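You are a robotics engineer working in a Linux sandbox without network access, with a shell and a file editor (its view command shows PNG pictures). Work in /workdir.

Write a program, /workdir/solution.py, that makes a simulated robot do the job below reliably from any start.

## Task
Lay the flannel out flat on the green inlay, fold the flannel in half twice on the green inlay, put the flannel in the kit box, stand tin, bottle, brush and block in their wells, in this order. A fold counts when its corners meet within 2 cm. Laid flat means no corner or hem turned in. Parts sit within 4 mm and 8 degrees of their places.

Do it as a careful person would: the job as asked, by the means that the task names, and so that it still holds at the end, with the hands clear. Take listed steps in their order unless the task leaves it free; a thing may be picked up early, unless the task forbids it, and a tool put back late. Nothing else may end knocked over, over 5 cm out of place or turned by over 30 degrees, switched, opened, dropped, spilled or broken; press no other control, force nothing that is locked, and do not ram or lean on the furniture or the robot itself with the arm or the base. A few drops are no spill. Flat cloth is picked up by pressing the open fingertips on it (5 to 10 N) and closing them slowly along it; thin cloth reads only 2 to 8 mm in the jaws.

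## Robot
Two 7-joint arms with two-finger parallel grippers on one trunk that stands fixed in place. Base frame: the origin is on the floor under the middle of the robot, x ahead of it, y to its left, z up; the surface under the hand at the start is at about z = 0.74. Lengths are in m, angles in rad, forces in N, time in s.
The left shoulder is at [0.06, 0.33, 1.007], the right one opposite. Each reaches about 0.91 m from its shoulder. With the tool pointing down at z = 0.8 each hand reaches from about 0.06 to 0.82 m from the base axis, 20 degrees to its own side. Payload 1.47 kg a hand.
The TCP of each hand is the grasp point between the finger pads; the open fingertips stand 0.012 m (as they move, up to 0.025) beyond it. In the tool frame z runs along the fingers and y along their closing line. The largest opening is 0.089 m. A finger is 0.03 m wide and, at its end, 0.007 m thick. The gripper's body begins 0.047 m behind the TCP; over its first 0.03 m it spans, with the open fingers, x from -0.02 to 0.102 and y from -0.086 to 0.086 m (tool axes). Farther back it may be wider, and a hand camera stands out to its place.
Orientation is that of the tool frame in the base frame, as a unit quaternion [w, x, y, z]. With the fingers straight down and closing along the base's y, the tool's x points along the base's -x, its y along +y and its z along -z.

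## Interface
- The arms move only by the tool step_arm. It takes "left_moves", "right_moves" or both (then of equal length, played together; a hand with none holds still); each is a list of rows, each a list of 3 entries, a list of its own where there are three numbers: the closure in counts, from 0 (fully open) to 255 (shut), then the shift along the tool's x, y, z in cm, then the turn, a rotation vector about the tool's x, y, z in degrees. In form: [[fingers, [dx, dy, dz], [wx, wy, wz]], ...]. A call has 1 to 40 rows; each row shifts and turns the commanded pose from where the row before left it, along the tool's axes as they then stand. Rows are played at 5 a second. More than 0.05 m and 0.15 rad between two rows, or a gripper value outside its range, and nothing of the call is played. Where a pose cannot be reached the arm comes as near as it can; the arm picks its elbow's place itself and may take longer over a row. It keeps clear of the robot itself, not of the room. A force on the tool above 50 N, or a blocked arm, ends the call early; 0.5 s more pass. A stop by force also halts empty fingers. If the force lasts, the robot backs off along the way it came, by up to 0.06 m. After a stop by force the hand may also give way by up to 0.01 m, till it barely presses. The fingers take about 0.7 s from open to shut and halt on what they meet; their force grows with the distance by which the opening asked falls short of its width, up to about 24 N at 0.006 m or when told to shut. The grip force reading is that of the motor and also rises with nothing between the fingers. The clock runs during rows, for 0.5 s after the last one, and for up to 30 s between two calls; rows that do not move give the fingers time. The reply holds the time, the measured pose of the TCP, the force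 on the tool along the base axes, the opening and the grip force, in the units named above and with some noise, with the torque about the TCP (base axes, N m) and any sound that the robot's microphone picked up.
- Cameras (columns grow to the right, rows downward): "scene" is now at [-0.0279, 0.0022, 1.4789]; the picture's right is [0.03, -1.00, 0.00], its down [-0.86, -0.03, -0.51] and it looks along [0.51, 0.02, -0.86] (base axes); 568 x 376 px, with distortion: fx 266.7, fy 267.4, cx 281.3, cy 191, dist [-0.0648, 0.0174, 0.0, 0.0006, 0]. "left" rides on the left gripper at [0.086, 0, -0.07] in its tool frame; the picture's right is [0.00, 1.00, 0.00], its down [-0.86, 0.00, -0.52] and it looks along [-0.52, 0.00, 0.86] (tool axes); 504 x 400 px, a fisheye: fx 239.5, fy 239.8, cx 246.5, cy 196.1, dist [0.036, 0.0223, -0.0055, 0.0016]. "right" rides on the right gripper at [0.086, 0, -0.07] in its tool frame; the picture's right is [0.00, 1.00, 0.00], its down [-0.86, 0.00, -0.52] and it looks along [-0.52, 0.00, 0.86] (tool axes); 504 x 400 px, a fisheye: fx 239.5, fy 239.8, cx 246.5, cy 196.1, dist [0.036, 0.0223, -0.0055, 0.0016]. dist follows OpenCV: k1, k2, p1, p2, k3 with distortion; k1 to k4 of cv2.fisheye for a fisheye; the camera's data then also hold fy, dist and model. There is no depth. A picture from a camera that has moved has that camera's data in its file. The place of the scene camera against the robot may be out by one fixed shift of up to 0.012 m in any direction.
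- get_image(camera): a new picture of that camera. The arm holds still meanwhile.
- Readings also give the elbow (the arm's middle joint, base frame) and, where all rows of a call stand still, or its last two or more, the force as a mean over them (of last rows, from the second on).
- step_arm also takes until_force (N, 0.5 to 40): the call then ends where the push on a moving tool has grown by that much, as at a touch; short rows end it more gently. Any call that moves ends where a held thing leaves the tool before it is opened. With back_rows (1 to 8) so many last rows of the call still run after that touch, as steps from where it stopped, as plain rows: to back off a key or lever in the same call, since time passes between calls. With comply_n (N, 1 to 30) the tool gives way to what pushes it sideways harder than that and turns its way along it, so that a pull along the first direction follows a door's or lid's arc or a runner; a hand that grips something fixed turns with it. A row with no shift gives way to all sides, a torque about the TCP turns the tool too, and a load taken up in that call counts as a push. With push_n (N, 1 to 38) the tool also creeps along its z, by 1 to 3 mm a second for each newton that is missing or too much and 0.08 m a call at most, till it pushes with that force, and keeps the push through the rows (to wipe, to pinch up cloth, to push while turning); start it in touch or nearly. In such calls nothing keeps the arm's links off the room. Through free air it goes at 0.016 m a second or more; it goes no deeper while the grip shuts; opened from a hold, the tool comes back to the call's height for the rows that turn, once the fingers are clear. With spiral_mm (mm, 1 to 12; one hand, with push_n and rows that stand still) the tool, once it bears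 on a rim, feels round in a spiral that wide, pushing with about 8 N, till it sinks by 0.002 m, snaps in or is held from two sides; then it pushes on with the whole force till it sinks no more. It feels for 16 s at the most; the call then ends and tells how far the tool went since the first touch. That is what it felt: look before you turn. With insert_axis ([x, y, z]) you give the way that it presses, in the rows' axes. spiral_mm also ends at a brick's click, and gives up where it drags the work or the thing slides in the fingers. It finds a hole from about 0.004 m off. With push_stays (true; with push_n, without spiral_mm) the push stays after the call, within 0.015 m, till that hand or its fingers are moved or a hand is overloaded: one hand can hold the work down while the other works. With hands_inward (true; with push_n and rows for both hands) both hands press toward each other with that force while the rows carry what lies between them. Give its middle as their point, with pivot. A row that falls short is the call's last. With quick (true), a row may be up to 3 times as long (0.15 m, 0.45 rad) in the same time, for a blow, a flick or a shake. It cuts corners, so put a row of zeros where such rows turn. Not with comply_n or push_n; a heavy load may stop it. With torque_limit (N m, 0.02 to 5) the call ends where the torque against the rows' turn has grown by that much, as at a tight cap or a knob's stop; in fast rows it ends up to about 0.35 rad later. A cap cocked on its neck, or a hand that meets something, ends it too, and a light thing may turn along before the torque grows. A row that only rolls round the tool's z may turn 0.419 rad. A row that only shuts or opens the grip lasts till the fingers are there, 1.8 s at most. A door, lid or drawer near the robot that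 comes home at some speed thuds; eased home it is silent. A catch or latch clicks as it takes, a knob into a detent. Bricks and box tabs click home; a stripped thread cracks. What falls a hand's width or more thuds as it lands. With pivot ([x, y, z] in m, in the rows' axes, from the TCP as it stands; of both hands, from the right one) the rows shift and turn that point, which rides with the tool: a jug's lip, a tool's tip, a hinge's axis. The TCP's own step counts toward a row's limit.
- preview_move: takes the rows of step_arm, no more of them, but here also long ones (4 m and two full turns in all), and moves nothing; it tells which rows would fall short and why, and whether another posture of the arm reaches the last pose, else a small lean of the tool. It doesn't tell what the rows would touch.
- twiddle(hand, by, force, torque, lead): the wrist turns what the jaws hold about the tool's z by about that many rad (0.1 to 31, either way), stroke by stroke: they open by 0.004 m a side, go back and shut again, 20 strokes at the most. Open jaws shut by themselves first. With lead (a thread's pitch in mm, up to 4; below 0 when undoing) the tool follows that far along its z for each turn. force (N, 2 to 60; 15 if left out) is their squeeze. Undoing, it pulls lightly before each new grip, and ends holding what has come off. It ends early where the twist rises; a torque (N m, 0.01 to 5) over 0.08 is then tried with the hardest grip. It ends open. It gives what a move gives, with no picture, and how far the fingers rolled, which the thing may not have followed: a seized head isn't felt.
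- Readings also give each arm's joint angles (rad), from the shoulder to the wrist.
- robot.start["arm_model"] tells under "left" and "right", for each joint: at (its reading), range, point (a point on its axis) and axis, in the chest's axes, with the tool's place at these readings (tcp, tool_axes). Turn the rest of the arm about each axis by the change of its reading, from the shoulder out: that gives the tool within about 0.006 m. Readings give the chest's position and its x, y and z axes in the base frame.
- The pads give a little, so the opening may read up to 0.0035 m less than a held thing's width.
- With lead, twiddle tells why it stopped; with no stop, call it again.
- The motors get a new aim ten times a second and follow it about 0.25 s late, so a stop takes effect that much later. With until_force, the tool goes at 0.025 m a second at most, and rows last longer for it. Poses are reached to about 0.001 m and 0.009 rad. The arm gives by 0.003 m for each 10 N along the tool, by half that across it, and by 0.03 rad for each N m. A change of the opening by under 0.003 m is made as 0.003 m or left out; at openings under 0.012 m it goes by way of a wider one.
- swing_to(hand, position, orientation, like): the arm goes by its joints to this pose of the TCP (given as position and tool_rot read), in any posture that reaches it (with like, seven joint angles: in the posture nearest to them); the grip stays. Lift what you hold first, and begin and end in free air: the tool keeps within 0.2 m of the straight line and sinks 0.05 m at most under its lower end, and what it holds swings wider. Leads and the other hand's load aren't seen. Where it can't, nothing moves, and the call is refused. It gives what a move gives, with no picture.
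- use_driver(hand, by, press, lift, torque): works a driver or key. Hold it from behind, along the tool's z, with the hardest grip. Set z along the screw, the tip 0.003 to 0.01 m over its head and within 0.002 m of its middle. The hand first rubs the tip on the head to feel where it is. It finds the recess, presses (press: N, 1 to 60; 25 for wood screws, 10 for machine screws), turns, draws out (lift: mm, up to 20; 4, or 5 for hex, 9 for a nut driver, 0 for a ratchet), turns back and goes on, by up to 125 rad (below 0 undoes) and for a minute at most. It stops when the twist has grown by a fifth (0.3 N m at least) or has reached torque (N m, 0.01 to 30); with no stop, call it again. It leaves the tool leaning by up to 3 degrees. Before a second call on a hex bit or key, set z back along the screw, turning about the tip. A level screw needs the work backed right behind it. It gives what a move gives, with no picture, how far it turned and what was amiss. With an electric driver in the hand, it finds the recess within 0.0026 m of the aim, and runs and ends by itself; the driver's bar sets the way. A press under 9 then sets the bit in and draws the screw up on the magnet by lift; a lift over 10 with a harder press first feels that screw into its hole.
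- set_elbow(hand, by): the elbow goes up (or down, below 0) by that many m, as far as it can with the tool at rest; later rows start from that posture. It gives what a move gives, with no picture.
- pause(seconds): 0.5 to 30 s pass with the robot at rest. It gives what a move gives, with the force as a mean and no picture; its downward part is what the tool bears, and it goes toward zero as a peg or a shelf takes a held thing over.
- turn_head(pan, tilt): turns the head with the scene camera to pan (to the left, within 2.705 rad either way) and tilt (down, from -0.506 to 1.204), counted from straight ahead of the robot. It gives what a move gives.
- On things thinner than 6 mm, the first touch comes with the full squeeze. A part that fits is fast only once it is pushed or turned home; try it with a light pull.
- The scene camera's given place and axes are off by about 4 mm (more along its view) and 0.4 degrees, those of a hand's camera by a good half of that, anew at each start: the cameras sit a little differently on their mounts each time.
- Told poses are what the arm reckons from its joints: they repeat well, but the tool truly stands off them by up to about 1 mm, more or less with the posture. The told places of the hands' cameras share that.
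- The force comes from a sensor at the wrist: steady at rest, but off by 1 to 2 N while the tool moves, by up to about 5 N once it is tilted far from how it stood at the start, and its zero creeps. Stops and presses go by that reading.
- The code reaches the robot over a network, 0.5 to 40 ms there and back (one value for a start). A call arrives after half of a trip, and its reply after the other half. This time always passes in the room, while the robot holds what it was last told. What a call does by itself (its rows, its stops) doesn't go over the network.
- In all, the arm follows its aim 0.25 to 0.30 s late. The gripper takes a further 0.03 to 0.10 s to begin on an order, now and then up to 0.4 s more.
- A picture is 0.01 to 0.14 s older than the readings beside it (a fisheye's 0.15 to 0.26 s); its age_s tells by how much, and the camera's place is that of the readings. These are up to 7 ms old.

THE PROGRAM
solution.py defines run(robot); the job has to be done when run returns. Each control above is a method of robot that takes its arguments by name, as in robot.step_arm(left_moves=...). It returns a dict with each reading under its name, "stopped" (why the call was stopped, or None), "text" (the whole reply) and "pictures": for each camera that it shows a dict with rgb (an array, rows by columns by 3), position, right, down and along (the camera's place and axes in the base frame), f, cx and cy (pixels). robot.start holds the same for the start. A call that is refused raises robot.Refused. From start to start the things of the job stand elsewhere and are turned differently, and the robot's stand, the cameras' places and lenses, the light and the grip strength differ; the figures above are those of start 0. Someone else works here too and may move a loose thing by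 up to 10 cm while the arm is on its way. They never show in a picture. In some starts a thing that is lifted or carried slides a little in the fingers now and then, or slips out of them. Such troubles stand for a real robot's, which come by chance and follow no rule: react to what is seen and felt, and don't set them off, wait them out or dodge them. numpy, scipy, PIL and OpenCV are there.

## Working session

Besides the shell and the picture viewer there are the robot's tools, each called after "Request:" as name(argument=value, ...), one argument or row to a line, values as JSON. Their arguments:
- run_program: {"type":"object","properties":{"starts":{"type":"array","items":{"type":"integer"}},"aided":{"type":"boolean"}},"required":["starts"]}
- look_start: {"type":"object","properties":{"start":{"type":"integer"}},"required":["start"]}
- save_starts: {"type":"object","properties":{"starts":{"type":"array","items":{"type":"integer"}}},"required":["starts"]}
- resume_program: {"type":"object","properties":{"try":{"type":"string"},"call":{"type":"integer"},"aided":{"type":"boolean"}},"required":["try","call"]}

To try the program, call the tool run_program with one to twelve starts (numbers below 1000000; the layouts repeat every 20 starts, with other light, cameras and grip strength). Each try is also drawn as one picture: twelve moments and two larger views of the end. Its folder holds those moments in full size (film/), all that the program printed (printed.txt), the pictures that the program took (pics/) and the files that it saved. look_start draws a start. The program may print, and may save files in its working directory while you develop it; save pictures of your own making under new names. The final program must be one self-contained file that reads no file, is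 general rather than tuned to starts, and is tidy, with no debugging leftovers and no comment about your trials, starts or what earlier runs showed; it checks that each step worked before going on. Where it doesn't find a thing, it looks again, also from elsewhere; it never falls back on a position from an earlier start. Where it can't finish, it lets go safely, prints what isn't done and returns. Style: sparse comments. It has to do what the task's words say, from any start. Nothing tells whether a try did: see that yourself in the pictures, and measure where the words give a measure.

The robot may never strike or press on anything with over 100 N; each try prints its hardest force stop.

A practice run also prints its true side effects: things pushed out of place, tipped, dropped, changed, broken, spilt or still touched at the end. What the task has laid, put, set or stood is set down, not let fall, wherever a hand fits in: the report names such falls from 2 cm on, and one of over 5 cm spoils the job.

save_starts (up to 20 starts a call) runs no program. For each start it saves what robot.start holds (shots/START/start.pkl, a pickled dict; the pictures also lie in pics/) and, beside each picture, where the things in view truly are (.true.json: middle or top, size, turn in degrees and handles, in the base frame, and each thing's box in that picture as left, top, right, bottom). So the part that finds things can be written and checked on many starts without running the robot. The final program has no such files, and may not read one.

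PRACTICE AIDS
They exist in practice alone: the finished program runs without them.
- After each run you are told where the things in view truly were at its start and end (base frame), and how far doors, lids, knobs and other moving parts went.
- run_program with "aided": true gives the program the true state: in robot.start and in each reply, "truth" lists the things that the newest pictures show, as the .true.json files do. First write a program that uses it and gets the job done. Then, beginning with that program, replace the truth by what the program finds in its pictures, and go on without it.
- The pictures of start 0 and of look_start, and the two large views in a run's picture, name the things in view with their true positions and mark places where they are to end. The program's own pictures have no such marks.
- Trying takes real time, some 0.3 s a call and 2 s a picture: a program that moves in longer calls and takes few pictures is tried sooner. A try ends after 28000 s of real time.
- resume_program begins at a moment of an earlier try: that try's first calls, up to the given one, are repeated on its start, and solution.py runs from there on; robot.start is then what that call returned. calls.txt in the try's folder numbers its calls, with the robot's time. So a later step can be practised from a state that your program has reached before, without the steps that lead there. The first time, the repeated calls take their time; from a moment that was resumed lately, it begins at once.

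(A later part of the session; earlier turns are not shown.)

```bash
cd /workdir && ls && wc -l src/*.py && cat src/85_flannel.py
```

```text
__pycache__
dev
lg.sh
mk.sh
pics
runs
shots
show.sh
solution.py
src
start0
state
    78 src/00_head.py
    67 src/10_cam.py
    50 src/20_kin.py
   237 src/30_rig.py
   210 src/40_table.py
    86 src/50_cloth.py
   110 src/60_box.py
   195 src/70_things.py
   132 src/72_scene.py
   260 src/75_stow.py
   171 src/80_pincers.py
   412 src/85_flannel.py
    18 src/90_run.py
  2026 total
# Ways of the fingertips while they lay hanging cloth down: distance along the table, and height.
LAY_FLAT = [(-0.41, 0.345), (-0.4, 0.3), (-0.27, 0.245), (-0.19, 0.165), (-0.09, 0.068), (-0.02, 0.028)]
CORNER, ROUNDS = 0.042, 16
LAY_FOLD = [(-0.24, 0.15), (-0.14, 0.115), (-0.07, 0.07), (-0.025, 0.033), (0.0, 0.008)]
LAY_IN_BOX = [(-0.13, 0.14), (-0.05, 0.11), (0.0, 0.07), (0.035, 0.035), (0.058, 0.016)]
FLIPS = [(0, 0), (0, 180), (180, 0), (180, 180)]


class Flannel:
    """Lays the flannel flat, folds it twice and puts it in the box."""

    def __init__(self, scene):
        self.scene, self.table, self.rig = scene, scene.table, scene.rig
        self.hands = Pincers(scene)
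        self.home = self.work_place()
        self.let_go_at = []

    def work_place(self):
        """The middle of the flat flannel: as near to the right hand as the things beside the inlay allow."""
        edge = np.array([(x, -SIDE / 2, self.table.z + 0.02) for x in np.linspace(-0.17, 0.19, 19)])
        for dy in np.arange(-0.03, 0.0701, 0.01):
            home = self.table.mid + (np.clip(0.47 - self.table.mid[0], -0.06, -0.01), dy)
            if self.scene.distance(edge + at(home, 0)).min() > 0.055:
                break
        return home

    def see(self, hand, xy, height=0.42, thickness=0.003):
        """The silhouette from straight above a place, and whether all of it shows."""
        for heading in (0, -90 * SIDES[hand], 90 * SIDES[hand]):
            cam = self.table.view(hand, xy - 0.1 * height * toward(heading), height, heading, 10.0, 0.04)
            if cam:
                mask, known = cloth_plan(self.table, cam, thickness)
                if mask.sum() * self.table.grid.cell ** 2 < 0.002:
                    break
                return Shape(self.table.grid, mask), not (grow(mask, 2) & ~known).any()
        return None, False

    def overview(self, xy=None, height=0.42, thickness=0.003):
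        """The whole silhouette, looked for in other places too if it isn't at the expected one."""
        spots = [self.home if xy is None else xy, self.table.mid + (0, 0.15), self.scene.box.mid, self.table.mid]
        for spot in spots:
            for _ in range(3):
                hand = 'left' if spot[1] > self.table.low[1] + 0.08 else 'right'
                self.table.park(*set(HANDS) - {hand})
                shape, whole = self.see(hand, spot, height, thickness)
                if shape is None:
                    break
                if whole and norm(shape.mid - spot) < 0.25 * height:
                    return shape
                spot, height = shape.mid, 0.46
            if shape:
                return shape
        raise Trouble('the flannel is not to be seen')

    def closer(self, shape, hand, tip):
        """The silhouette and a tip of it as a hovering hand sees them; no tip if it has gone."""
        mask, known = cloth_plan(self.table, self.table.look(hand))
        near = known & (np.linalg.norm(self.table.grid.xy - tip, axis=-1) < 0.09)
        if not (mask & near).any():
            return shape, None
        shape = Shape(self.table.grid, largest(np.where(near, mask, shape.mask)))
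        for places, reach in (([place for place, _, _ in shape.tips(155)], 0.03), (shape.line, 0.02)):
            seen = min(places, key=lambda place: norm(place - tip), default=tip + 1)
            if norm(seen - tip) < reach:
                return shape, seen
        return shape, None

    def unmoved(self, shape, poses, thickness=0.003):
        """Whether the hovering hands see the flannel where it was."""
        for hand, (p, _) in poses.items():
            mask, known = cloth_plan(self.table, self.table.look(hand), thickness)
            near = known & (np.linalg.norm(self.table.grid.xy - p[:2], axis=-1) < 0.11)
            if shrink((mask ^ shape.mask) & near, 2).sum() * self.table.grid.cell ** 2 > 0.00015:
                return False
        return True

    def pinch_tips(self, shape, tips, offsets, headings, staying=None):
        """Pinch the flannel at some offsets from its tips, as seen from close by."""
        def poses(deeper):
            spots = {h: shape.pinch_near(tips[h] + offsets[h], across(toward(headings[h])), PINCH, 0.7) for h in tips}
            return {h: self.hands.pose(h, xy + deeper * unit(shape.mid - xy), 0.004, headings[h]) for h, xy in spots.items()}

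        tips = dict(tips)
        if not self.hands.hover(poses(0.0)):
            return False
        for hand in tips:
            shape, tips[hand] = self.closer(shape, hand, tips[hand])
            if tips[hand] is None:
                return False
        return self.hands.pinch([poses(deeper) for deeper in (0.0, 0.006, 0.014)], 8, staying=staying)

    def draw_out(self, shape, tips):
        """Hang the flannel from the first tip that the left hand can take and draw it out across the inlay."""
        hands, way = self.hands, toward(58)
        start = self.home + (-0.12, -0.16)
        for tip, inward, _ in tips:
            for flip in (0, 180):
                heading = bearing(-inward) + flip
                try:
                    pinch = {'left': hands.pose('left', tip + 0.02 * inward, 0.004, heading)}
                    stages = [hands.raised(pinch, 0.2)] + [
                        {'left': hands.pose('left', start + u * way, z, 58 + flip)}
                        for u, z in ((0.0, 0.445), (0.39, 0.045), (0.45, 0.011))]
                except Unreachable:
                    continue
                if abs(wrap(heading - self.rig.azimuth('left', tip))) < 160 and hands.feasible(stages, pinch):
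                    held = self.pinch_tips(shape, {'left': tip}, {'left': 0.0}, {'left': heading})
                    return held and hands.go(stages, 0.04)
        return False

    def lay_flat(self, hold, end, side, span=None):
        """Stages that hang the flannel from a hold and lay it out to an end, ahead (side 1) or toward the robot."""
        span = span or hold.span
        shoulder = self.rig.chain['right'].point[0]
        farthest = shoulder[0] + np.sqrt(0.79 ** 2 - (end[1] - 0.115 - shoulder[1]) ** 2)
        first = np.clip(end[0] + side * LAY_FLAT[0][0], 0.24, farthest)
        scale = abs(first - end[0]) / -LAY_FLAT[0][0]
        hang = (np.array([first, end[1]]), LAY_FLAT[0][1], 90)
        rise = [self.hands.pair(hold, hold.mid, 0.12, hold.angle), *self.hands.glide(hold, (hold.mid, 0.12, hold.angle), hang)]
        lay = [self.hands.pair(hold, end + (side * u * scale ** (u < -0.25), 0), z, 90, span) for u, z in LAY_FLAT]
        return rise, lay + [self.hands.pair(hold, end, 0.007, 90, span)]

    def hang_and_lay(self, end, side, slack):
        """Lift what both hands hold, take up the slack between them and lay it out."""
        hands, rig = self.hands, self.rig
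        hold = Hold(hands.poses())
        if not hands.go(self.lay_flat(hold, end, side)[0], 0.04, rest=2):
            return False
        span = hold.span
        if slack > 0.008:
            before = norm(rig.place('left') - rig.place('right'))
            felt = rig.move(hands.ways(self.lay_flat(hold, end, side, span + slack)[1][:1]), 0.02, until_force=2.0)
            span += norm(rig.place('left') - rig.place('right')) - before - (0.006 if felt else 0.0)
        lay = self.lay_flat(hold, end, side, span)[1]
        if not hands.holding() or not hands.go(lay):
            return False
        self.let_go_at = [p[:2] for p, _ in lay[-1].values()]
        return True

    def spread_end(self, side):
        middle = np.clip(0.46 + 0.08 * side, self.table.mid[0] - 0.07, self.table.mid[0] + 0.06)
        return np.array([middle + side * 0.113, self.home[1]])

    def spread(self, shape, tips, inward, headings, side):
        """Hang the flannel from the ends of a hem, lay it out and smooth those corners outward."""
        hands = self.hands
        if not self.pinch_tips(shape, tips, {h: CORNER * inward[h] for h in HANDS}, headings, inward):
            return False
        if not self.hang_and_lay(self.spread_end(side), side, SIDE - 0.004 - norm(tips['left'] - tips['right'])):
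            return False
        hands.press(HANDS, OPENING, 5, {h: unit((-side, -SIDES[h])) for h in HANDS})
        self.rig.move({h: [(self.rig.place(h) + UP * 0.1, None)] for h in HANDS})
        return True

    def open_heap(self, shape):
        """Draw the flannel out by a tip, take a second one a side's length away, and spread it between them."""
        hands = self.hands
        tips = shape.tips()
        tips.sort(key=lambda tip: shape.cover(tip[0], 0.05) + 0.05 * sum(norm(tip[0] - other[0]) < 0.07 for other in tips))
        for last in (False, True):
            if not self.draw_out(shape, tips):
                return False
            held = self.rig.place('left')[:2]
            views = (self.table.view('right', held + offset, 0.34, -45, 0.0, 0.04) for offset in ((-0.11, -0.33), (-0.1, -0.38)))
            cam = next(filter(None, views), None)
            mask = cloth_plan(self.table, cam)[0] if cam else None
            if cam is None or mask.sum() < 500:
                return False
            shape = Shape(self.table.grid, mask)
            tips = sorted(shape.tips(150), key=lambda tip: -norm(tip[0] - held))
            if last or not tips or norm(tips[0][0] - held) > 0.33:
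                break
            hands.release(['left'], 0.02 * toward(58))
            self.table.park('right')
        tips = [tip for tip, _, _ in tips if norm(tip - held) > 0.19]
        end = np.array([np.clip(0.57, self.table.mid[0] + 0.01, self.table.mid[0] + 0.1), self.home[1] + 0.05])
        for tip in sorted(tips, key=lambda tip: 2 * abs(norm(tip - held) - 0.285) + shape.cover(tip, 0.04)):
            for heading in bearing(held - tip) + np.array([0, 180]):
                try:
                    pinch = {'left': hands.poses()['left'], 'right': hands.pose('right', tip, 0.004, heading)}
                    if not hands.feasible(sum(self.lay_flat(Hold(pinch), end, 1), []), pinch):
                        continue
                except Unreachable:
                    continue
                if not self.pinch_tips(shape, {'right': tip}, {'right': 0.0}, {'right': heading}):
                    return False
                if not self.hang_and_lay(end, 1, 0.35 - Hold(hands.poses()).span):
                    return False
                hands.release(HANDS, (0.02, 0.0))
                return True
        return False

    def hems(self, shape, quad):
        """Pairs of tips that look like the two ends of one hem, the likeliest first."""
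        tips = shape.tips(130)
        if shape.area > 0.75 * SIDE ** 2:
            tips = [(shape.nearest(corner), unit(quad.mid - corner), 90 + 2500 * norm(shape.nearest(corner) - corner))
                    for corner in quad.corners]
        found = []
        for a, b in itertools.combinations(tips, 2):
            length, bulge = norm(a[0] - b[0]), shape.bulge(a[0], b[0])
            if 0.23 < length < 0.335 and bulge < 0.04:
                cost = 8 * abs(length - SIDE + 0.004) + 6 * bulge + (abs(a[2] - 92) + abs(b[2] - 92)) / 200
                cost += 0.2 * sum(norm(end[0] - spot) < 0.07 for end in (a, b) for spot in self.let_go_at)
                found.append((cost, a, b))
        return [(a, b) for _, a, b in sorted(found, key=lambda hem: hem[0])]

    def plan_spread(self, shape, quad):
        """The likeliest hem that the hands can take, as the arguments of spread."""
        hands = self.hands
        for ends in self.hems(shape, quad):
            for a, b in sorted((ends, ends[::-1]), key=lambda pair: pair[1][0][1] - pair[0][0][1]):
                e = unit(a[0] - b[0])
                side = 1 if across(e) @ (shape.mid - a[0]) > 0 else -1
                tips, inward = {'left': a[0], 'right': b[0]}, {}
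                for hand, (_, _, angle) in zip(HANDS, (a, b)):
                    slant = np.radians(np.clip(angle, 50, 90) / 2)
                    inward[hand] = side * across(e) * np.sin(slant) - SIDES[hand] * e * np.cos(slant)
                for skew, flips in itertools.product((0, 20, -20), FLIPS) if abs(wrap(bearing(e) - 90)) < 115 else []:
                    headings = {h: bearing(-inward[h]) + flip + skew * (h == 'right') for h, flip in zip(HANDS, flips)}
                    try:
                        wide, shut = ({h: hands.pose(h, tips[h] + depth * inward[h], 0.004, headings[h]) for h in HANDS}
                                      for depth in (CORNER, CORNER + PINCH / 2))
                        stages = self.lay_flat(Hold(shut), self.spread_end(side), side)
                    except Unreachable:
                        continue
                    if hands.feasible([shut, *stages[0], *stages[1]], wide):
                        return tips, inward, headings, side
        return None

    def square_up(self, shape, quad):
        """Smooth a skewed flannel outward along its short diagonal."""
        k = int(np.argmin(quad.diagonals))
        a, b = sorted(quad.corners[[k, k + 2]], key=lambda corner: -corner[1])
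        e, pull = unit(a - b), np.ptp(quad.diagonals) / 4 + 0.004
        for turns in itertools.product((90, -90, 0, 180), repeat=2):
            try:
                down, out = ({h: self.hands.pose(h, corner + SIDES[h] * e * (slide - 0.03), 0.003, bearing(e) + by)
                              for h, corner, by in zip(HANDS, (a, b), turns)} for slide in (0.0, pull))
            except Unreachable:
                continue
            if self.hands.feasible([out, self.hands.raised(out, 0.09)], down):
                if self.hands.hover(down, 0.02) and self.unmoved(shape, down):
                    self.rig.move(self.hands.ways([down]), 0.03)
                    self.rig.move(self.hands.ways([down] * 2 + [out] * 3), 0.003, push_n=6)
                    self.rig.move({h: [(self.rig.place(h) + UP * 0.09, None)] for h in HANDS}, 0.02)
                return

    def fetch(self, shape):
        """Bring the flannel back onto the inlay."""
        hands, grid = self.hands, self.table.grid
        hand = 'left' if shape.mid[1] > self.table.low[1] + 0.1 else 'right'
        inside = np.minimum(ndimage.distance_transform_edt(shape.mask) * grid.cell, 0.03)[shape.mask]
        spots = grid.xy[shape.mask]
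        level = np.minimum(self.scene.distance(np.c_[spots, np.full(len(spots), self.table.z + Box.RIM)]), 0.022)
        spot = spots[np.argmax(inside + level - 0.02 * np.linalg.norm(spots - shape.mid, axis=1))]
        for heading in self.rig.azimuth(hand, spot) + np.array([0, 60, -60, 120, -120]):
            pinch = {hand: hands.pose(hand, spot, 0.004, heading)}
            if hands.feasible([hands.raised(pinch, 0.05), hands.raised(pinch, 0.2)], pinch) and hands.hover(pinch):
                self.rig.move(hands.ways([pinch]), 0.005, until_force=4)
                hands.pinch([{hand: hands.poses()[hand]}] * 2, 8)
                hands.go([{hand: hands.pose(hand, spot, 0.2, heading)}])
                return

    def is_flat(self, shape, quad):
        on_inlay = all(self.table.on_inlay(corner, 0.004) for corner in quad.corners)
        return on_inlay and np.abs(quad.sides - SIDE).max() < 0.013 and quad.blunt < 0.012 and quad.stray < 0.009

    def flatten(self):
        """Work the flannel until it lies flat and square; gives its silhouette."""
        spreads = squarings = 0
        for _ in range(ROUNDS):
            shape = self.overview()
            quad = Quad(shape)
            try:
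                if self.is_flat(shape, quad):
                    if np.ptp(quad.diagonals) < 0.007 or squarings == 3:
                        return shape
                    squarings += 1
                    self.square_up(shape, quad)
                    continue
                plan = self.plan_spread(shape, quad) if spreads < 5 and shape.area > 0.38 * SIDE ** 2 else None
                spreads, squarings = spreads + 1 if plan else 0, 0
                if plan:
                    done = self.spread(shape, *plan)
                elif self.table.on_inlay(shape.mid, 0.04):
                    done = self.open_heap(shape)
                else:
                    done = self.fetch(shape)
            except Unreachable:
                done = False
            if not done:
                self.hands.abandon(self.home)
        raise Trouble('the flannel does not lie flat')

    def fold(self, shape, spots, apart, mid, angle, rolls, least=None):
        """Pinch a line up, so that the flannel hangs in two halves, and lay it down with that line at a place."""
        hands, onward = self.hands, toward(angle - 90)

        def stages(hold):
            hang = (mid + LAY_FOLD[0][0] * onward, 0.175, angle)
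            rise = [hands.pair(hold, hold.mid, z, hold.angle) for z in (0.09, 0.17)]
            rise += hands.glide(hold, (hold.mid, 0.175, hold.angle), hang)
            return rise, [hands.pair(hold, mid + u * onward, z, angle, roll=roll) for (u, z), roll in zip(LAY_FOLD, rolls)]

        e = unit(spots[0][0] - spots[0][1])
        for flips in [(0, 180)] if apart else FLIPS:
            try:
                tries = [{h: hands.pose(h, xy + 0.002 * across(e), 0.003, bearing(e) + flip, -SIDES[h] * apart * e)
                          for h, xy, flip in zip(HANDS, ends, flips)} for ends in spots]
                if not hands.feasible(sum(stages(Hold(tries[0], apart)), []), tries[0]):
                    continue
                if not hands.hover(tries[0]) or not self.unmoved(shape, tries[0]):
                    return False
                if not hands.pinch(tries, 10 if least else 8, least):
                    break
                rise, lay = stages(Hold(hands.poses(), apart))
            except Unreachable:
                continue
            if hands.go(rise, 0.03, rest=2) and hands.go(lay, 0.025):
                hands.release(HANDS, 0.02 * onward if rolls[-1] else (0.0, 0.0))
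                return True
            break
        hands.abandon(self.home)
        return False

    def fold_once(self, shape):
        quad = Quad(shape)
        k = quad.facing(toward(88))
        a, b = quad.middles[k], quad.middles[k - 2]
        spots = [(a - inset * unit(a - b), b + inset * unit(a - b)) for inset in (0.013, 0.018, 0.024)]
        mid = self.home + (0.01, 0) + 0.06 * toward(-65)
        self.fold(shape, spots, 0.0, mid, 25, (0, 0, 5, 10, 15))
        return mid - 0.06 * toward(-65)

    def fold_twice(self, shape):
        quad = Quad(shape)
        k = min(np.argsort(quad.sides)[2:], key=lambda side: -quad.middles[side] @ toward(115))
        hem, e = quad.middles[k], across(unit(quad.middles[k - 1] - quad.middles[k - 3]))
        e *= np.sign(e @ toward(115))
        spots = [(hem - inset * e, hem - 0.146 * e) for inset in (0.004, 0.004, 0.001, 0.008)]
        mid = self.home + (0.09, -0.05)
        self.fold(shape, spots, 15.0, mid, 90, (0,) * 5, {'left': TWO_LAYERS})
        return mid - (0.055, 0)

    def is_folded(self, shape, times):
        """Whether the silhouette is as small and trim as it is when the corners meet."""
        quad = Quad(shape)
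        short, long = np.sort(quad.sides).reshape(2, 2)
        over = np.r_[2 * (short - SIDE / 2), long - SIDE if times == 1 else 2 * (long - SIDE / 2)]
        return over.min() > -0.025 and over.max() < 0.03 and quad.blunt < 0.016 and quad.stray < 0.014

    def scoop(self, poses, back):
        """Close on a fold from beyond it, with the inner fingers staying where they stand."""
        hands = self.hands
        self.rig.move(hands.ways([hands.raised(poses, 0.035, 0.036), poses]), 0.02)
        hands.press(HANDS, [0.036, 0.036, 0.03, 0.025, 0.019, 0.0135, 0, 0, 0], 7, {h: 0.9 * back for h in HANDS})

    def into_box(self, shape):
        """Take the folded flannel by its fold and slide it into the box over the near rim."""
        hands, box, quad = self.hands, self.scene.box, Quad(shape)
        k = quad.facing(toward(0))
        e = unit(quad.corners[(k + 1) % 4] - quad.corners[k])
        back, bay = across(e), box.world(Box.BAY)
        poses = {h: hands.pose(h, quad.middles[k] + 0.013 * back + SIDES[h] * 0.069 * e, 0.006,
                               bearing(SIDES[h] * e), 7 * back - SIDES[h] * 15 * e) for h in HANDS}

        def stages(hold, angle, height, sway, roll):
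            onward = toward(angle - 90)
            lifted, over = (hold.mid + 0.1 * back, height, hold.angle), (bay + LAY_IN_BOX[0][0] * onward, height, angle)
            rise = [hands.pair(hold, hold.mid + u * back, z, hold.angle) for u, z in ((0.01, 0.045), (0.05, 0.12), (0.1, 0.19))]
            carry = [hands.pair(hold, *lifted, roll=roll), *hands.glide(hold, lifted, over, roll=roll, sway=sway)]
            lay = [hands.pair(hold, bay + u * onward, z, angle, roll=roll * share, sway=sway)
                   for (u, z), share in zip(LAY_IN_BOX, (1.0, 0.8, 0.6, 0.4, 0.3))]
            return rise, carry, lay

        square = wrap(box.yaw - 85, 90) + 85
        for way in itertools.product(square + np.array([0, 5, -5, 10, -10]), (0.26, 0.22), (0, 10, 18), (0, 15, 30, 40)):
            try:
                if not hands.feasible(sum(stages(Hold(poses, 15.0), *way), []), poses):
                    continue
                if not hands.hover(poses, 0.036) or not self.unmoved(shape, poses, 0.008):
                    return
                self.scoop(poses, back)
                hold = Hold(hands.poses(), 15.0)
                hold.span -= 0.004
                rise, carry, lay = stages(hold, *way)
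            except Unreachable:
                continue
            if hands.go(rise, 0.03) and hands.go(carry, 0.03) and hands.go(lay, 0.02, until_force=12):
                hands.release()
                return
            break
        hands.abandon(self.home)

    def is_in_box(self, shape):
        return np.abs(self.scene.box.local(shape.line) - Box.BAY).max() < 0.106 and self.is_folded(shape, 2)

    def put_away(self):
        for _ in range(5):
            shape = self.flatten()
            shape = self.overview(self.fold_once(shape), 0.42, 0.005)
            if not self.is_folded(shape, 1):
                continue
            shape = self.overview(self.fold_twice(shape), 0.26, 0.008)
            if not self.is_folded(shape, 2):
                continue
            self.scene.find_box()
            self.into_box(shape)
            if self.is_in_box(self.overview(self.scene.box.world(Box.BAY), 0.3, 0.016)):
                return
        raise Trouble('the flannel is not folded in the box')
```

```bash
cd /workdir && cat src/80_pincers.py src/50_cloth.py src/90_run.py
```

```text
TIP = 0.025
PINCH = 0.04
ONE_LAYER, TWO_LAYERS = 0.0012, 0.0026
CLOSING = [PINCH, PINCH, PINCH, 0.031, 0.022, 0.0135, 0, 0]
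OPENING = [0, 0, 0.014, 0.022, 0.03, 0.038, 0.046, 0.046]


def low_edge(R):
    """Where along their width leaning fingertips bear on the table."""
    return -0.015 * float(np.clip(12 * R[2, 0], -1, 1))


class Hold:
    """Two pinches on the flannel, and how the hands stand to the line from the right one to the left one."""

    def __init__(self, poses, apart=0.0):
        self.apart = apart
        self.edge = {h: low_edge(R) for h, (_, R) in poses.items()}
        left, right = ((poses[h][0] + poses[h][1] @ (self.edge[h], 0, TIP))[:2] for h in HANDS)
        self.mid, self.angle, self.span = (left + right) / 2, bearing(left - right), norm(left - right)
        self.turn = {h: aim_of(R)[0] - self.angle for h, (_, R) in poses.items()}


class Pincers:
    """Pinches cloth up, carries it and lets it go, with one hand or both."""

    def __init__(self, scene):
        self.scene, self.table, self.rig = scene, scene.table, scene.rig

    def pose(self, hand, xy, z, heading, lean=(0.0, 0.0), edge=None):
        """The tool pose with the fingertips at a height over a place; near the table both are equally high."""
        def place(R):
            x = low_edge(R) if edge is None else edge
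            return at(xy, self.table.z + z + 0.015 * abs(R[2, 0]) + x * R[2, 0]) - R @ (x, 0, TIP)

        if z < 0.02:
            try:
                return self.rig.reach(hand, place, heading, lean, toward(heading))
            except Unreachable:
                pass
        p, R = self.rig.reach(hand, place, heading, lean)
        if z < 0.005 and abs(R[2, 1]) > 0.11:
            raise Unreachable
        return p, R

    def pair(self, hold, mid, z, angle, span=None, roll=0.0, sway=0.0):
        """Both hands' poses in a hold, their wrists leaning ahead by roll and to the left by sway."""
        e = toward(angle)
        return {h: self.pose(h, mid + SIDES[h] * e * (span or hold.span) / 2, z, angle + hold.turn[h],
                             roll * across(e) - (SIDES[h] * hold.apart + sway) * e, hold.edge[h]) for h in HANDS}

    def glide(self, hold, start, end, **lean):
        """Stages between two (middle, height, angle) of a hold."""
        (mid0, z0, angle0), (mid1, z1, angle1) = start, end
        twist = wrap(angle1 - angle0)
        n = int(max(norm(mid1 - mid0) / 0.1, abs(z1 - z0) / 0.12, abs(twist) / 11)) + 1
        return [self.pair(hold, mid0 + u * (mid1 - mid0), z0 + u * (z1 - z0), angle0 + u * twist, **lean)
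                for u in np.arange(1, n + 1) / n]

    def poses(self):
        return {h: (self.rig.place(h), self.rig.axes(h)) for h in HANDS}

    def raised(self, poses, height, opening=None):
        return {h: (p + UP * height, R, opening) for h, (p, R) in poses.items()}

    def ways(self, stages):
        return {h: [stage[h] for stage in stages] for h in stages[0]}

    def clearance(self, hand, q, opening):
        points, radii = self.rig.balls(hand, q, opening)
        return np.min(self.scene.distance(points[2:]) - radii[2:])

    def feasible(self, stages, start=None):
        """Whether the arms can go through the stages, from where they are or from some poses."""
        if start and not self.fits(start):
            return False
        q = {h: self.rig.joints(h) for h in HANDS}
        q.update({h: self.rig.posture(h, *pose) for h, pose in (start or {}).items()})
        if any(joints is None for joints in q.values()):
            return False
        state = start and {h: (*pose, PINCH) for h, pose in {**self.poses(), **start}.items()}
        poses = self.rig.route(self.ways(stages), start=state)
        return self.rig.rehearse(poses, q, self.clearance)[0] > (0.006 if start else 0.0)

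    def holding(self, hands=HANDS):
        return all(self.rig.opening[h] == 0 and self.rig.width(h) > 0.0007 for h in hands)

    def go(self, stages, step=0.035, **options):
        """Carry the cloth through the stages; tells whether it is still held at their end."""
        if not self.feasible(stages):
            return False
        stopped = self.rig.move(self.ways(stages), step, 0.1, **options)
        return not stopped and self.rig.arrived(self.ways(stages)) and self.holding(stages[0])

    def hover(self, poses, opening=PINCH):
        ways = self.ways([self.raised(poses, 0.09, opening)])
        if self.rig.fly(ways, drift=0.3):
            return True
        if len(poses) == 2:
            self.table.park()
            return all(self.rig.fly({h: ways[h]}, drift=0.3) for h in ('right', 'left'))
        return False

    def fits(self, poses):
        """Whether the open fingers stand clear of the box and the things."""
        fingers = finger_balls(PINCH)
        return all(np.min(self.scene.distance(p + fingers[:, :3] @ R.T) - fingers[:, 3]) > 0.012 for p, R in poses.values())

    def press(self, hands, openings, force, staying=None):
        """Keep the fingertips on the table with a force while the jaws move.

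        A hand with a direction in staying moves so that its finger on that side stays where it stands.
        """
        moves = {}
        for hand in hands:
            way = self.rig.axes(hand).T @ at((staying or {}).get(hand, (0, 0)), 0) * 100
            steps = -np.diff(np.maximum(np.r_[self.rig.opening[hand], openings], 0.003)) / 2
            moves[hand + '_moves'] = [[counts(w), (way * s).tolist(), [0, 0, 0]] for w, s in zip(openings, steps)]
            self.rig.opening[hand] = openings[-1]
        self.rig.call('step_arm', push_n=force, **moves)

    def pinch(self, tries, force, least=None, staying=None):
        """Pinch at one set of poses after the other, until each hand holds at least its thickness of cloth."""
        todo = list(tries[0])
        for poses in tries:
            poses = {h: poses[h] for h in todo}
            self.rig.move(self.ways([self.raised(poses, 0.03, PINCH), poses]), 0.03)
            self.press(todo, CLOSING, force, staying)
            shut = {h: (poses[h][0] + at((staying or {}).get(h, (0, 0)), 0) * 0.0185, poses[h][1]) for h in todo}
            self.rig.move(self.ways([self.raised(shut, 0.035)]), rest=3)
            todo = [h for h in todo if self.rig.width(h) < (least or {}).get(h, ONE_LAYER)]
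            if not todo:
                return True
            partly = [h for h in todo if self.holding([h])]
            if partly:
                self.rig.move({h: [shut[h]] for h in partly}, 0.012)
                self.press(partly, OPENING, 6, staying)
        return False

    def release(self, hands=HANDS, onward=(0.0, 0.0)):
        """Open a little and lift the hands away."""
        self.rig.move({h: [(None, None, 0.022), (None, None), (self.rig.place(h) + at(onward, 0.03), None),
                           (self.rig.place(h) + at(onward, 0.1), None)] for h in hands})

    def abandon(self, home):
        """Bring whatever is still held back over the inlay, lower it and let go."""
        rig = self.rig
        hands = [h for h in HANDS if self.holding([h])]
        for hand in HANDS:
            if hand not in hands and rig.place(hand)[2] < self.table.z + 0.1:
                self.release([hand])
        try:
            if len(hands) == 2:
                hold = Hold(self.poses(), 15.0 * (norm(rig.place('left') - rig.place('right')) < 0.2))
                low = rig.place('left')[2] < self.table.z + 0.12 and self.table.on_inlay(hold.mid)
                high = (hold.mid, 0.3, hold.angle)
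                stages = [self.pair(hold, hold.mid, 0.02, hold.angle)] if low else [
                    self.pair(hold, *high), *self.glide(hold, high, (home - (0.08, 0), 0.3, 90)),
                    *self.glide(hold, (home - (0.08, 0), 0.3, 90), (home + (0.06, 0), 0.03, 90))]
                self.go(stages)
            elif hands:
                hand, p = hands[0], rig.place(hands[0])
                self.table.park(*set(HANDS) - {hand})
                heading, side = aim_of(rig.axes(hand))[0], np.array([0, SIDES[hand]])
                low = p[2] < self.table.z + 0.12 and self.table.on_inlay(p)
                spots = [(p, 0.02)] if low else [(p, 0.42), (home - 0.1 * side, 0.42), (home + 0.1 * side, 0.03)]
                self.go([{hand: self.pose(hand, xy[:2], z, heading)} for xy, z in spots])
        except Unreachable:
            pass
        if hands:
            self.release(hands)
SIDE = 0.312


class Shape:
    """The flannel's silhouette on the table, with its pointed places."""

    def __init__(self, grid, mask):
        self.grid, self.mask = grid, mask
        self.area = mask.sum() * grid.cell ** 2
        self.mid = grid.xy[mask].mean(0)
        line = ndimage.gaussian_filter1d(grid.outline(mask), 1.0, axis=0, mode='wrap')
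        if np.sum(line[:, 0] * np.roll(line[:, 1], -1) - line[:, 1] * np.roll(line[:, 0], -1)) < 0:
            line = line[::-1]
        arc = np.r_[0, np.cumsum(np.linalg.norm(np.diff(line, axis=0, append=line[:1]), axis=1))]
        even = np.arange(0, arc[-1], 0.002)
        self.line = np.stack([np.interp(even, arc, np.r_[c, c[0]]) for c in line.T], -1)

    def cover(self, xy, radius):
        offsets = self.grid.cell * (np.argwhere(disc(radius / self.grid.cell)) - np.ceil(radius / self.grid.cell))
        return float(self.grid.read(self.mask, xy + offsets).mean())

    def nearest(self, xy):
        return self.line[np.argmin(np.linalg.norm(self.line - xy, axis=1))]

    def tips(self, widest=140):
        """Convex vertices as (place, inward direction, angle)."""
        a, b = np.roll(self.line, 11, 0) - self.line, np.roll(self.line, -11, 0) - self.line
        angle = np.degrees(np.arctan2(b[:, 0] * a[:, 1] - b[:, 1] * a[:, 0], np.sum(a * b, 1))) % 360
        peaks = np.flatnonzero((angle == ndimage.minimum_filter1d(angle, 19, mode='wrap')) & (angle < widest))
        return [(self.line[i], unit(unit(a[i]) + unit(b[i])), angle[i]) for i in peaks]

    def bulge(self, a, b):
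        """How far the outline strays from the straight line between two of its points."""
        i, j = sorted(np.argmin(np.linalg.norm(self.line - end, axis=1)) for end in (a, b))
        off = np.abs((self.line - a) @ across(unit(b - a)))
        return min(off[i:j + 1].max(), np.r_[off[j:], off[:i + 1]].max())

    def pinch_near(self, xy, closing, opening, share=0.6):
        """The pinch nearest to a place at which both fingertips stand on cloth."""
        steps = np.arange(-0.06, 0.0601, 0.002)
        spots = xy + np.stack(np.meshgrid(steps, steps), -1).reshape(-1, 2)
        pad = np.array([u * across(closing) + v * closing for u in np.linspace(-0.014, 0.014, 8) for v in (-0.002, 0.002)])
        stand = [self.grid.read(self.mask, spots[:, None] + pad + s * (opening / 2 + 0.003) * closing).mean(1)
                 for s in (-1, 1)]
        cost = np.linalg.norm(spots - xy, axis=1) + 0.3 * np.maximum(share - np.minimum(*stand), 0)
        return spots[np.argmin(cost)]


class Quad:
    """The four-sided figure that fits a silhouette, with its corners counterclockwise."""

    def __init__(self, shape):
        line = np.roll(shape.line, -np.argmax(np.linalg.norm(shape.line - shape.mid, axis=1)), 0)
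        opposite = np.argmax(np.linalg.norm(line - line[0], axis=1))
        off = (line - line[0]) @ across(line[opposite] - line[0])
        ends = [0, np.argmin(off[:opposite]), opposite, opposite + np.argmax(off[opposite:]), len(line)]
        edges = []
        for i, j in zip(ends, ends[1:]):
            part = line[np.linspace(0.9 * i + 0.1 * j, 0.1 * i + 0.9 * j, 60).astype(int) % len(line)]
            normal = np.linalg.svd(part - part.mean(0))[2][1]
            edges.append(np.r_[normal, normal @ part.mean(0)])
        pairs = np.stack([np.roll(edges, 1, 0), edges], 1)
        self.corners = np.array([np.linalg.lstsq(pair[:, :2], pair[:, 2], rcond=None)[0] for pair in pairs])
        following = np.roll(self.corners, -1, 0)
        self.mid, self.middles = self.corners.mean(0), (self.corners + following) / 2
        self.sides = np.linalg.norm(following - self.corners, axis=1)
        self.diagonals = np.linalg.norm(self.corners[:2] - self.corners[2:], axis=1)
        self.blunt = max(np.linalg.norm(line - corner, axis=1).min() for corner in self.corners)
        self.stray = np.abs(line @ np.array(edges)[:, :2].T - np.array(edges)[:, 2]).min(1).max()

    def facing(self, direction):
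        """The number of the side that faces most toward a direction."""
        return int(np.argmax([unit(middle - self.mid) @ direction for middle in self.middles]))


def cloth_plan(table, cam, height=0.003):
    """Plan views of where a picture shows the flannel, and of where it can tell."""
    grid, z = table.grid, table.z + height
    sure = (cam.blue < -0.52) & (cam.red > 0.2) & (cam.red < 0.56) & (cam.value > 25) & ~cam.hidden
    likely = (cam.red > 0.19) & (cam.blue < -0.2) & (cam.value > 12) & ~cam.hidden
    sure, likely = (grid.warp(cam, image, z) > 0.5 for image in (sure, likely))
    on_inlay = np.all((grid.xy > table.low + 0.006) & (grid.xy < table.high - 0.006), -1)
    sure = largest(grow(shrink(sure, 1), 2)) & sure
    mask = sure | (likely & on_inlay & grow(sure, 5))
    mask = ndimage.binary_fill_holes(shrink(grow(mask, 1.5), 1.5))
    return largest(mask), grid.warp(cam, cam.hidden, z, 1.0) < 0.5
def run(robot):
    rig = Rig(robot)
    table = Table(rig)
    table.survey(table.read(Cam(robot.start['pictures']['scene']), 'scene'))
    table.calibrate()
    scene = Scene(table)
    scene.survey([kind.name for kind in KINDS])
    try:
        Flannel(scene).put_away()
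        if ITEMS:
            table.park('left')
            scene.survey([kind.name for kind in KINDS])
            scene.study_box('tin')
            for kind in KINDS:
                Stower(scene).stow(kind)
    except Trouble as trouble:
        print('Not done:', trouble)
    table.park()
```

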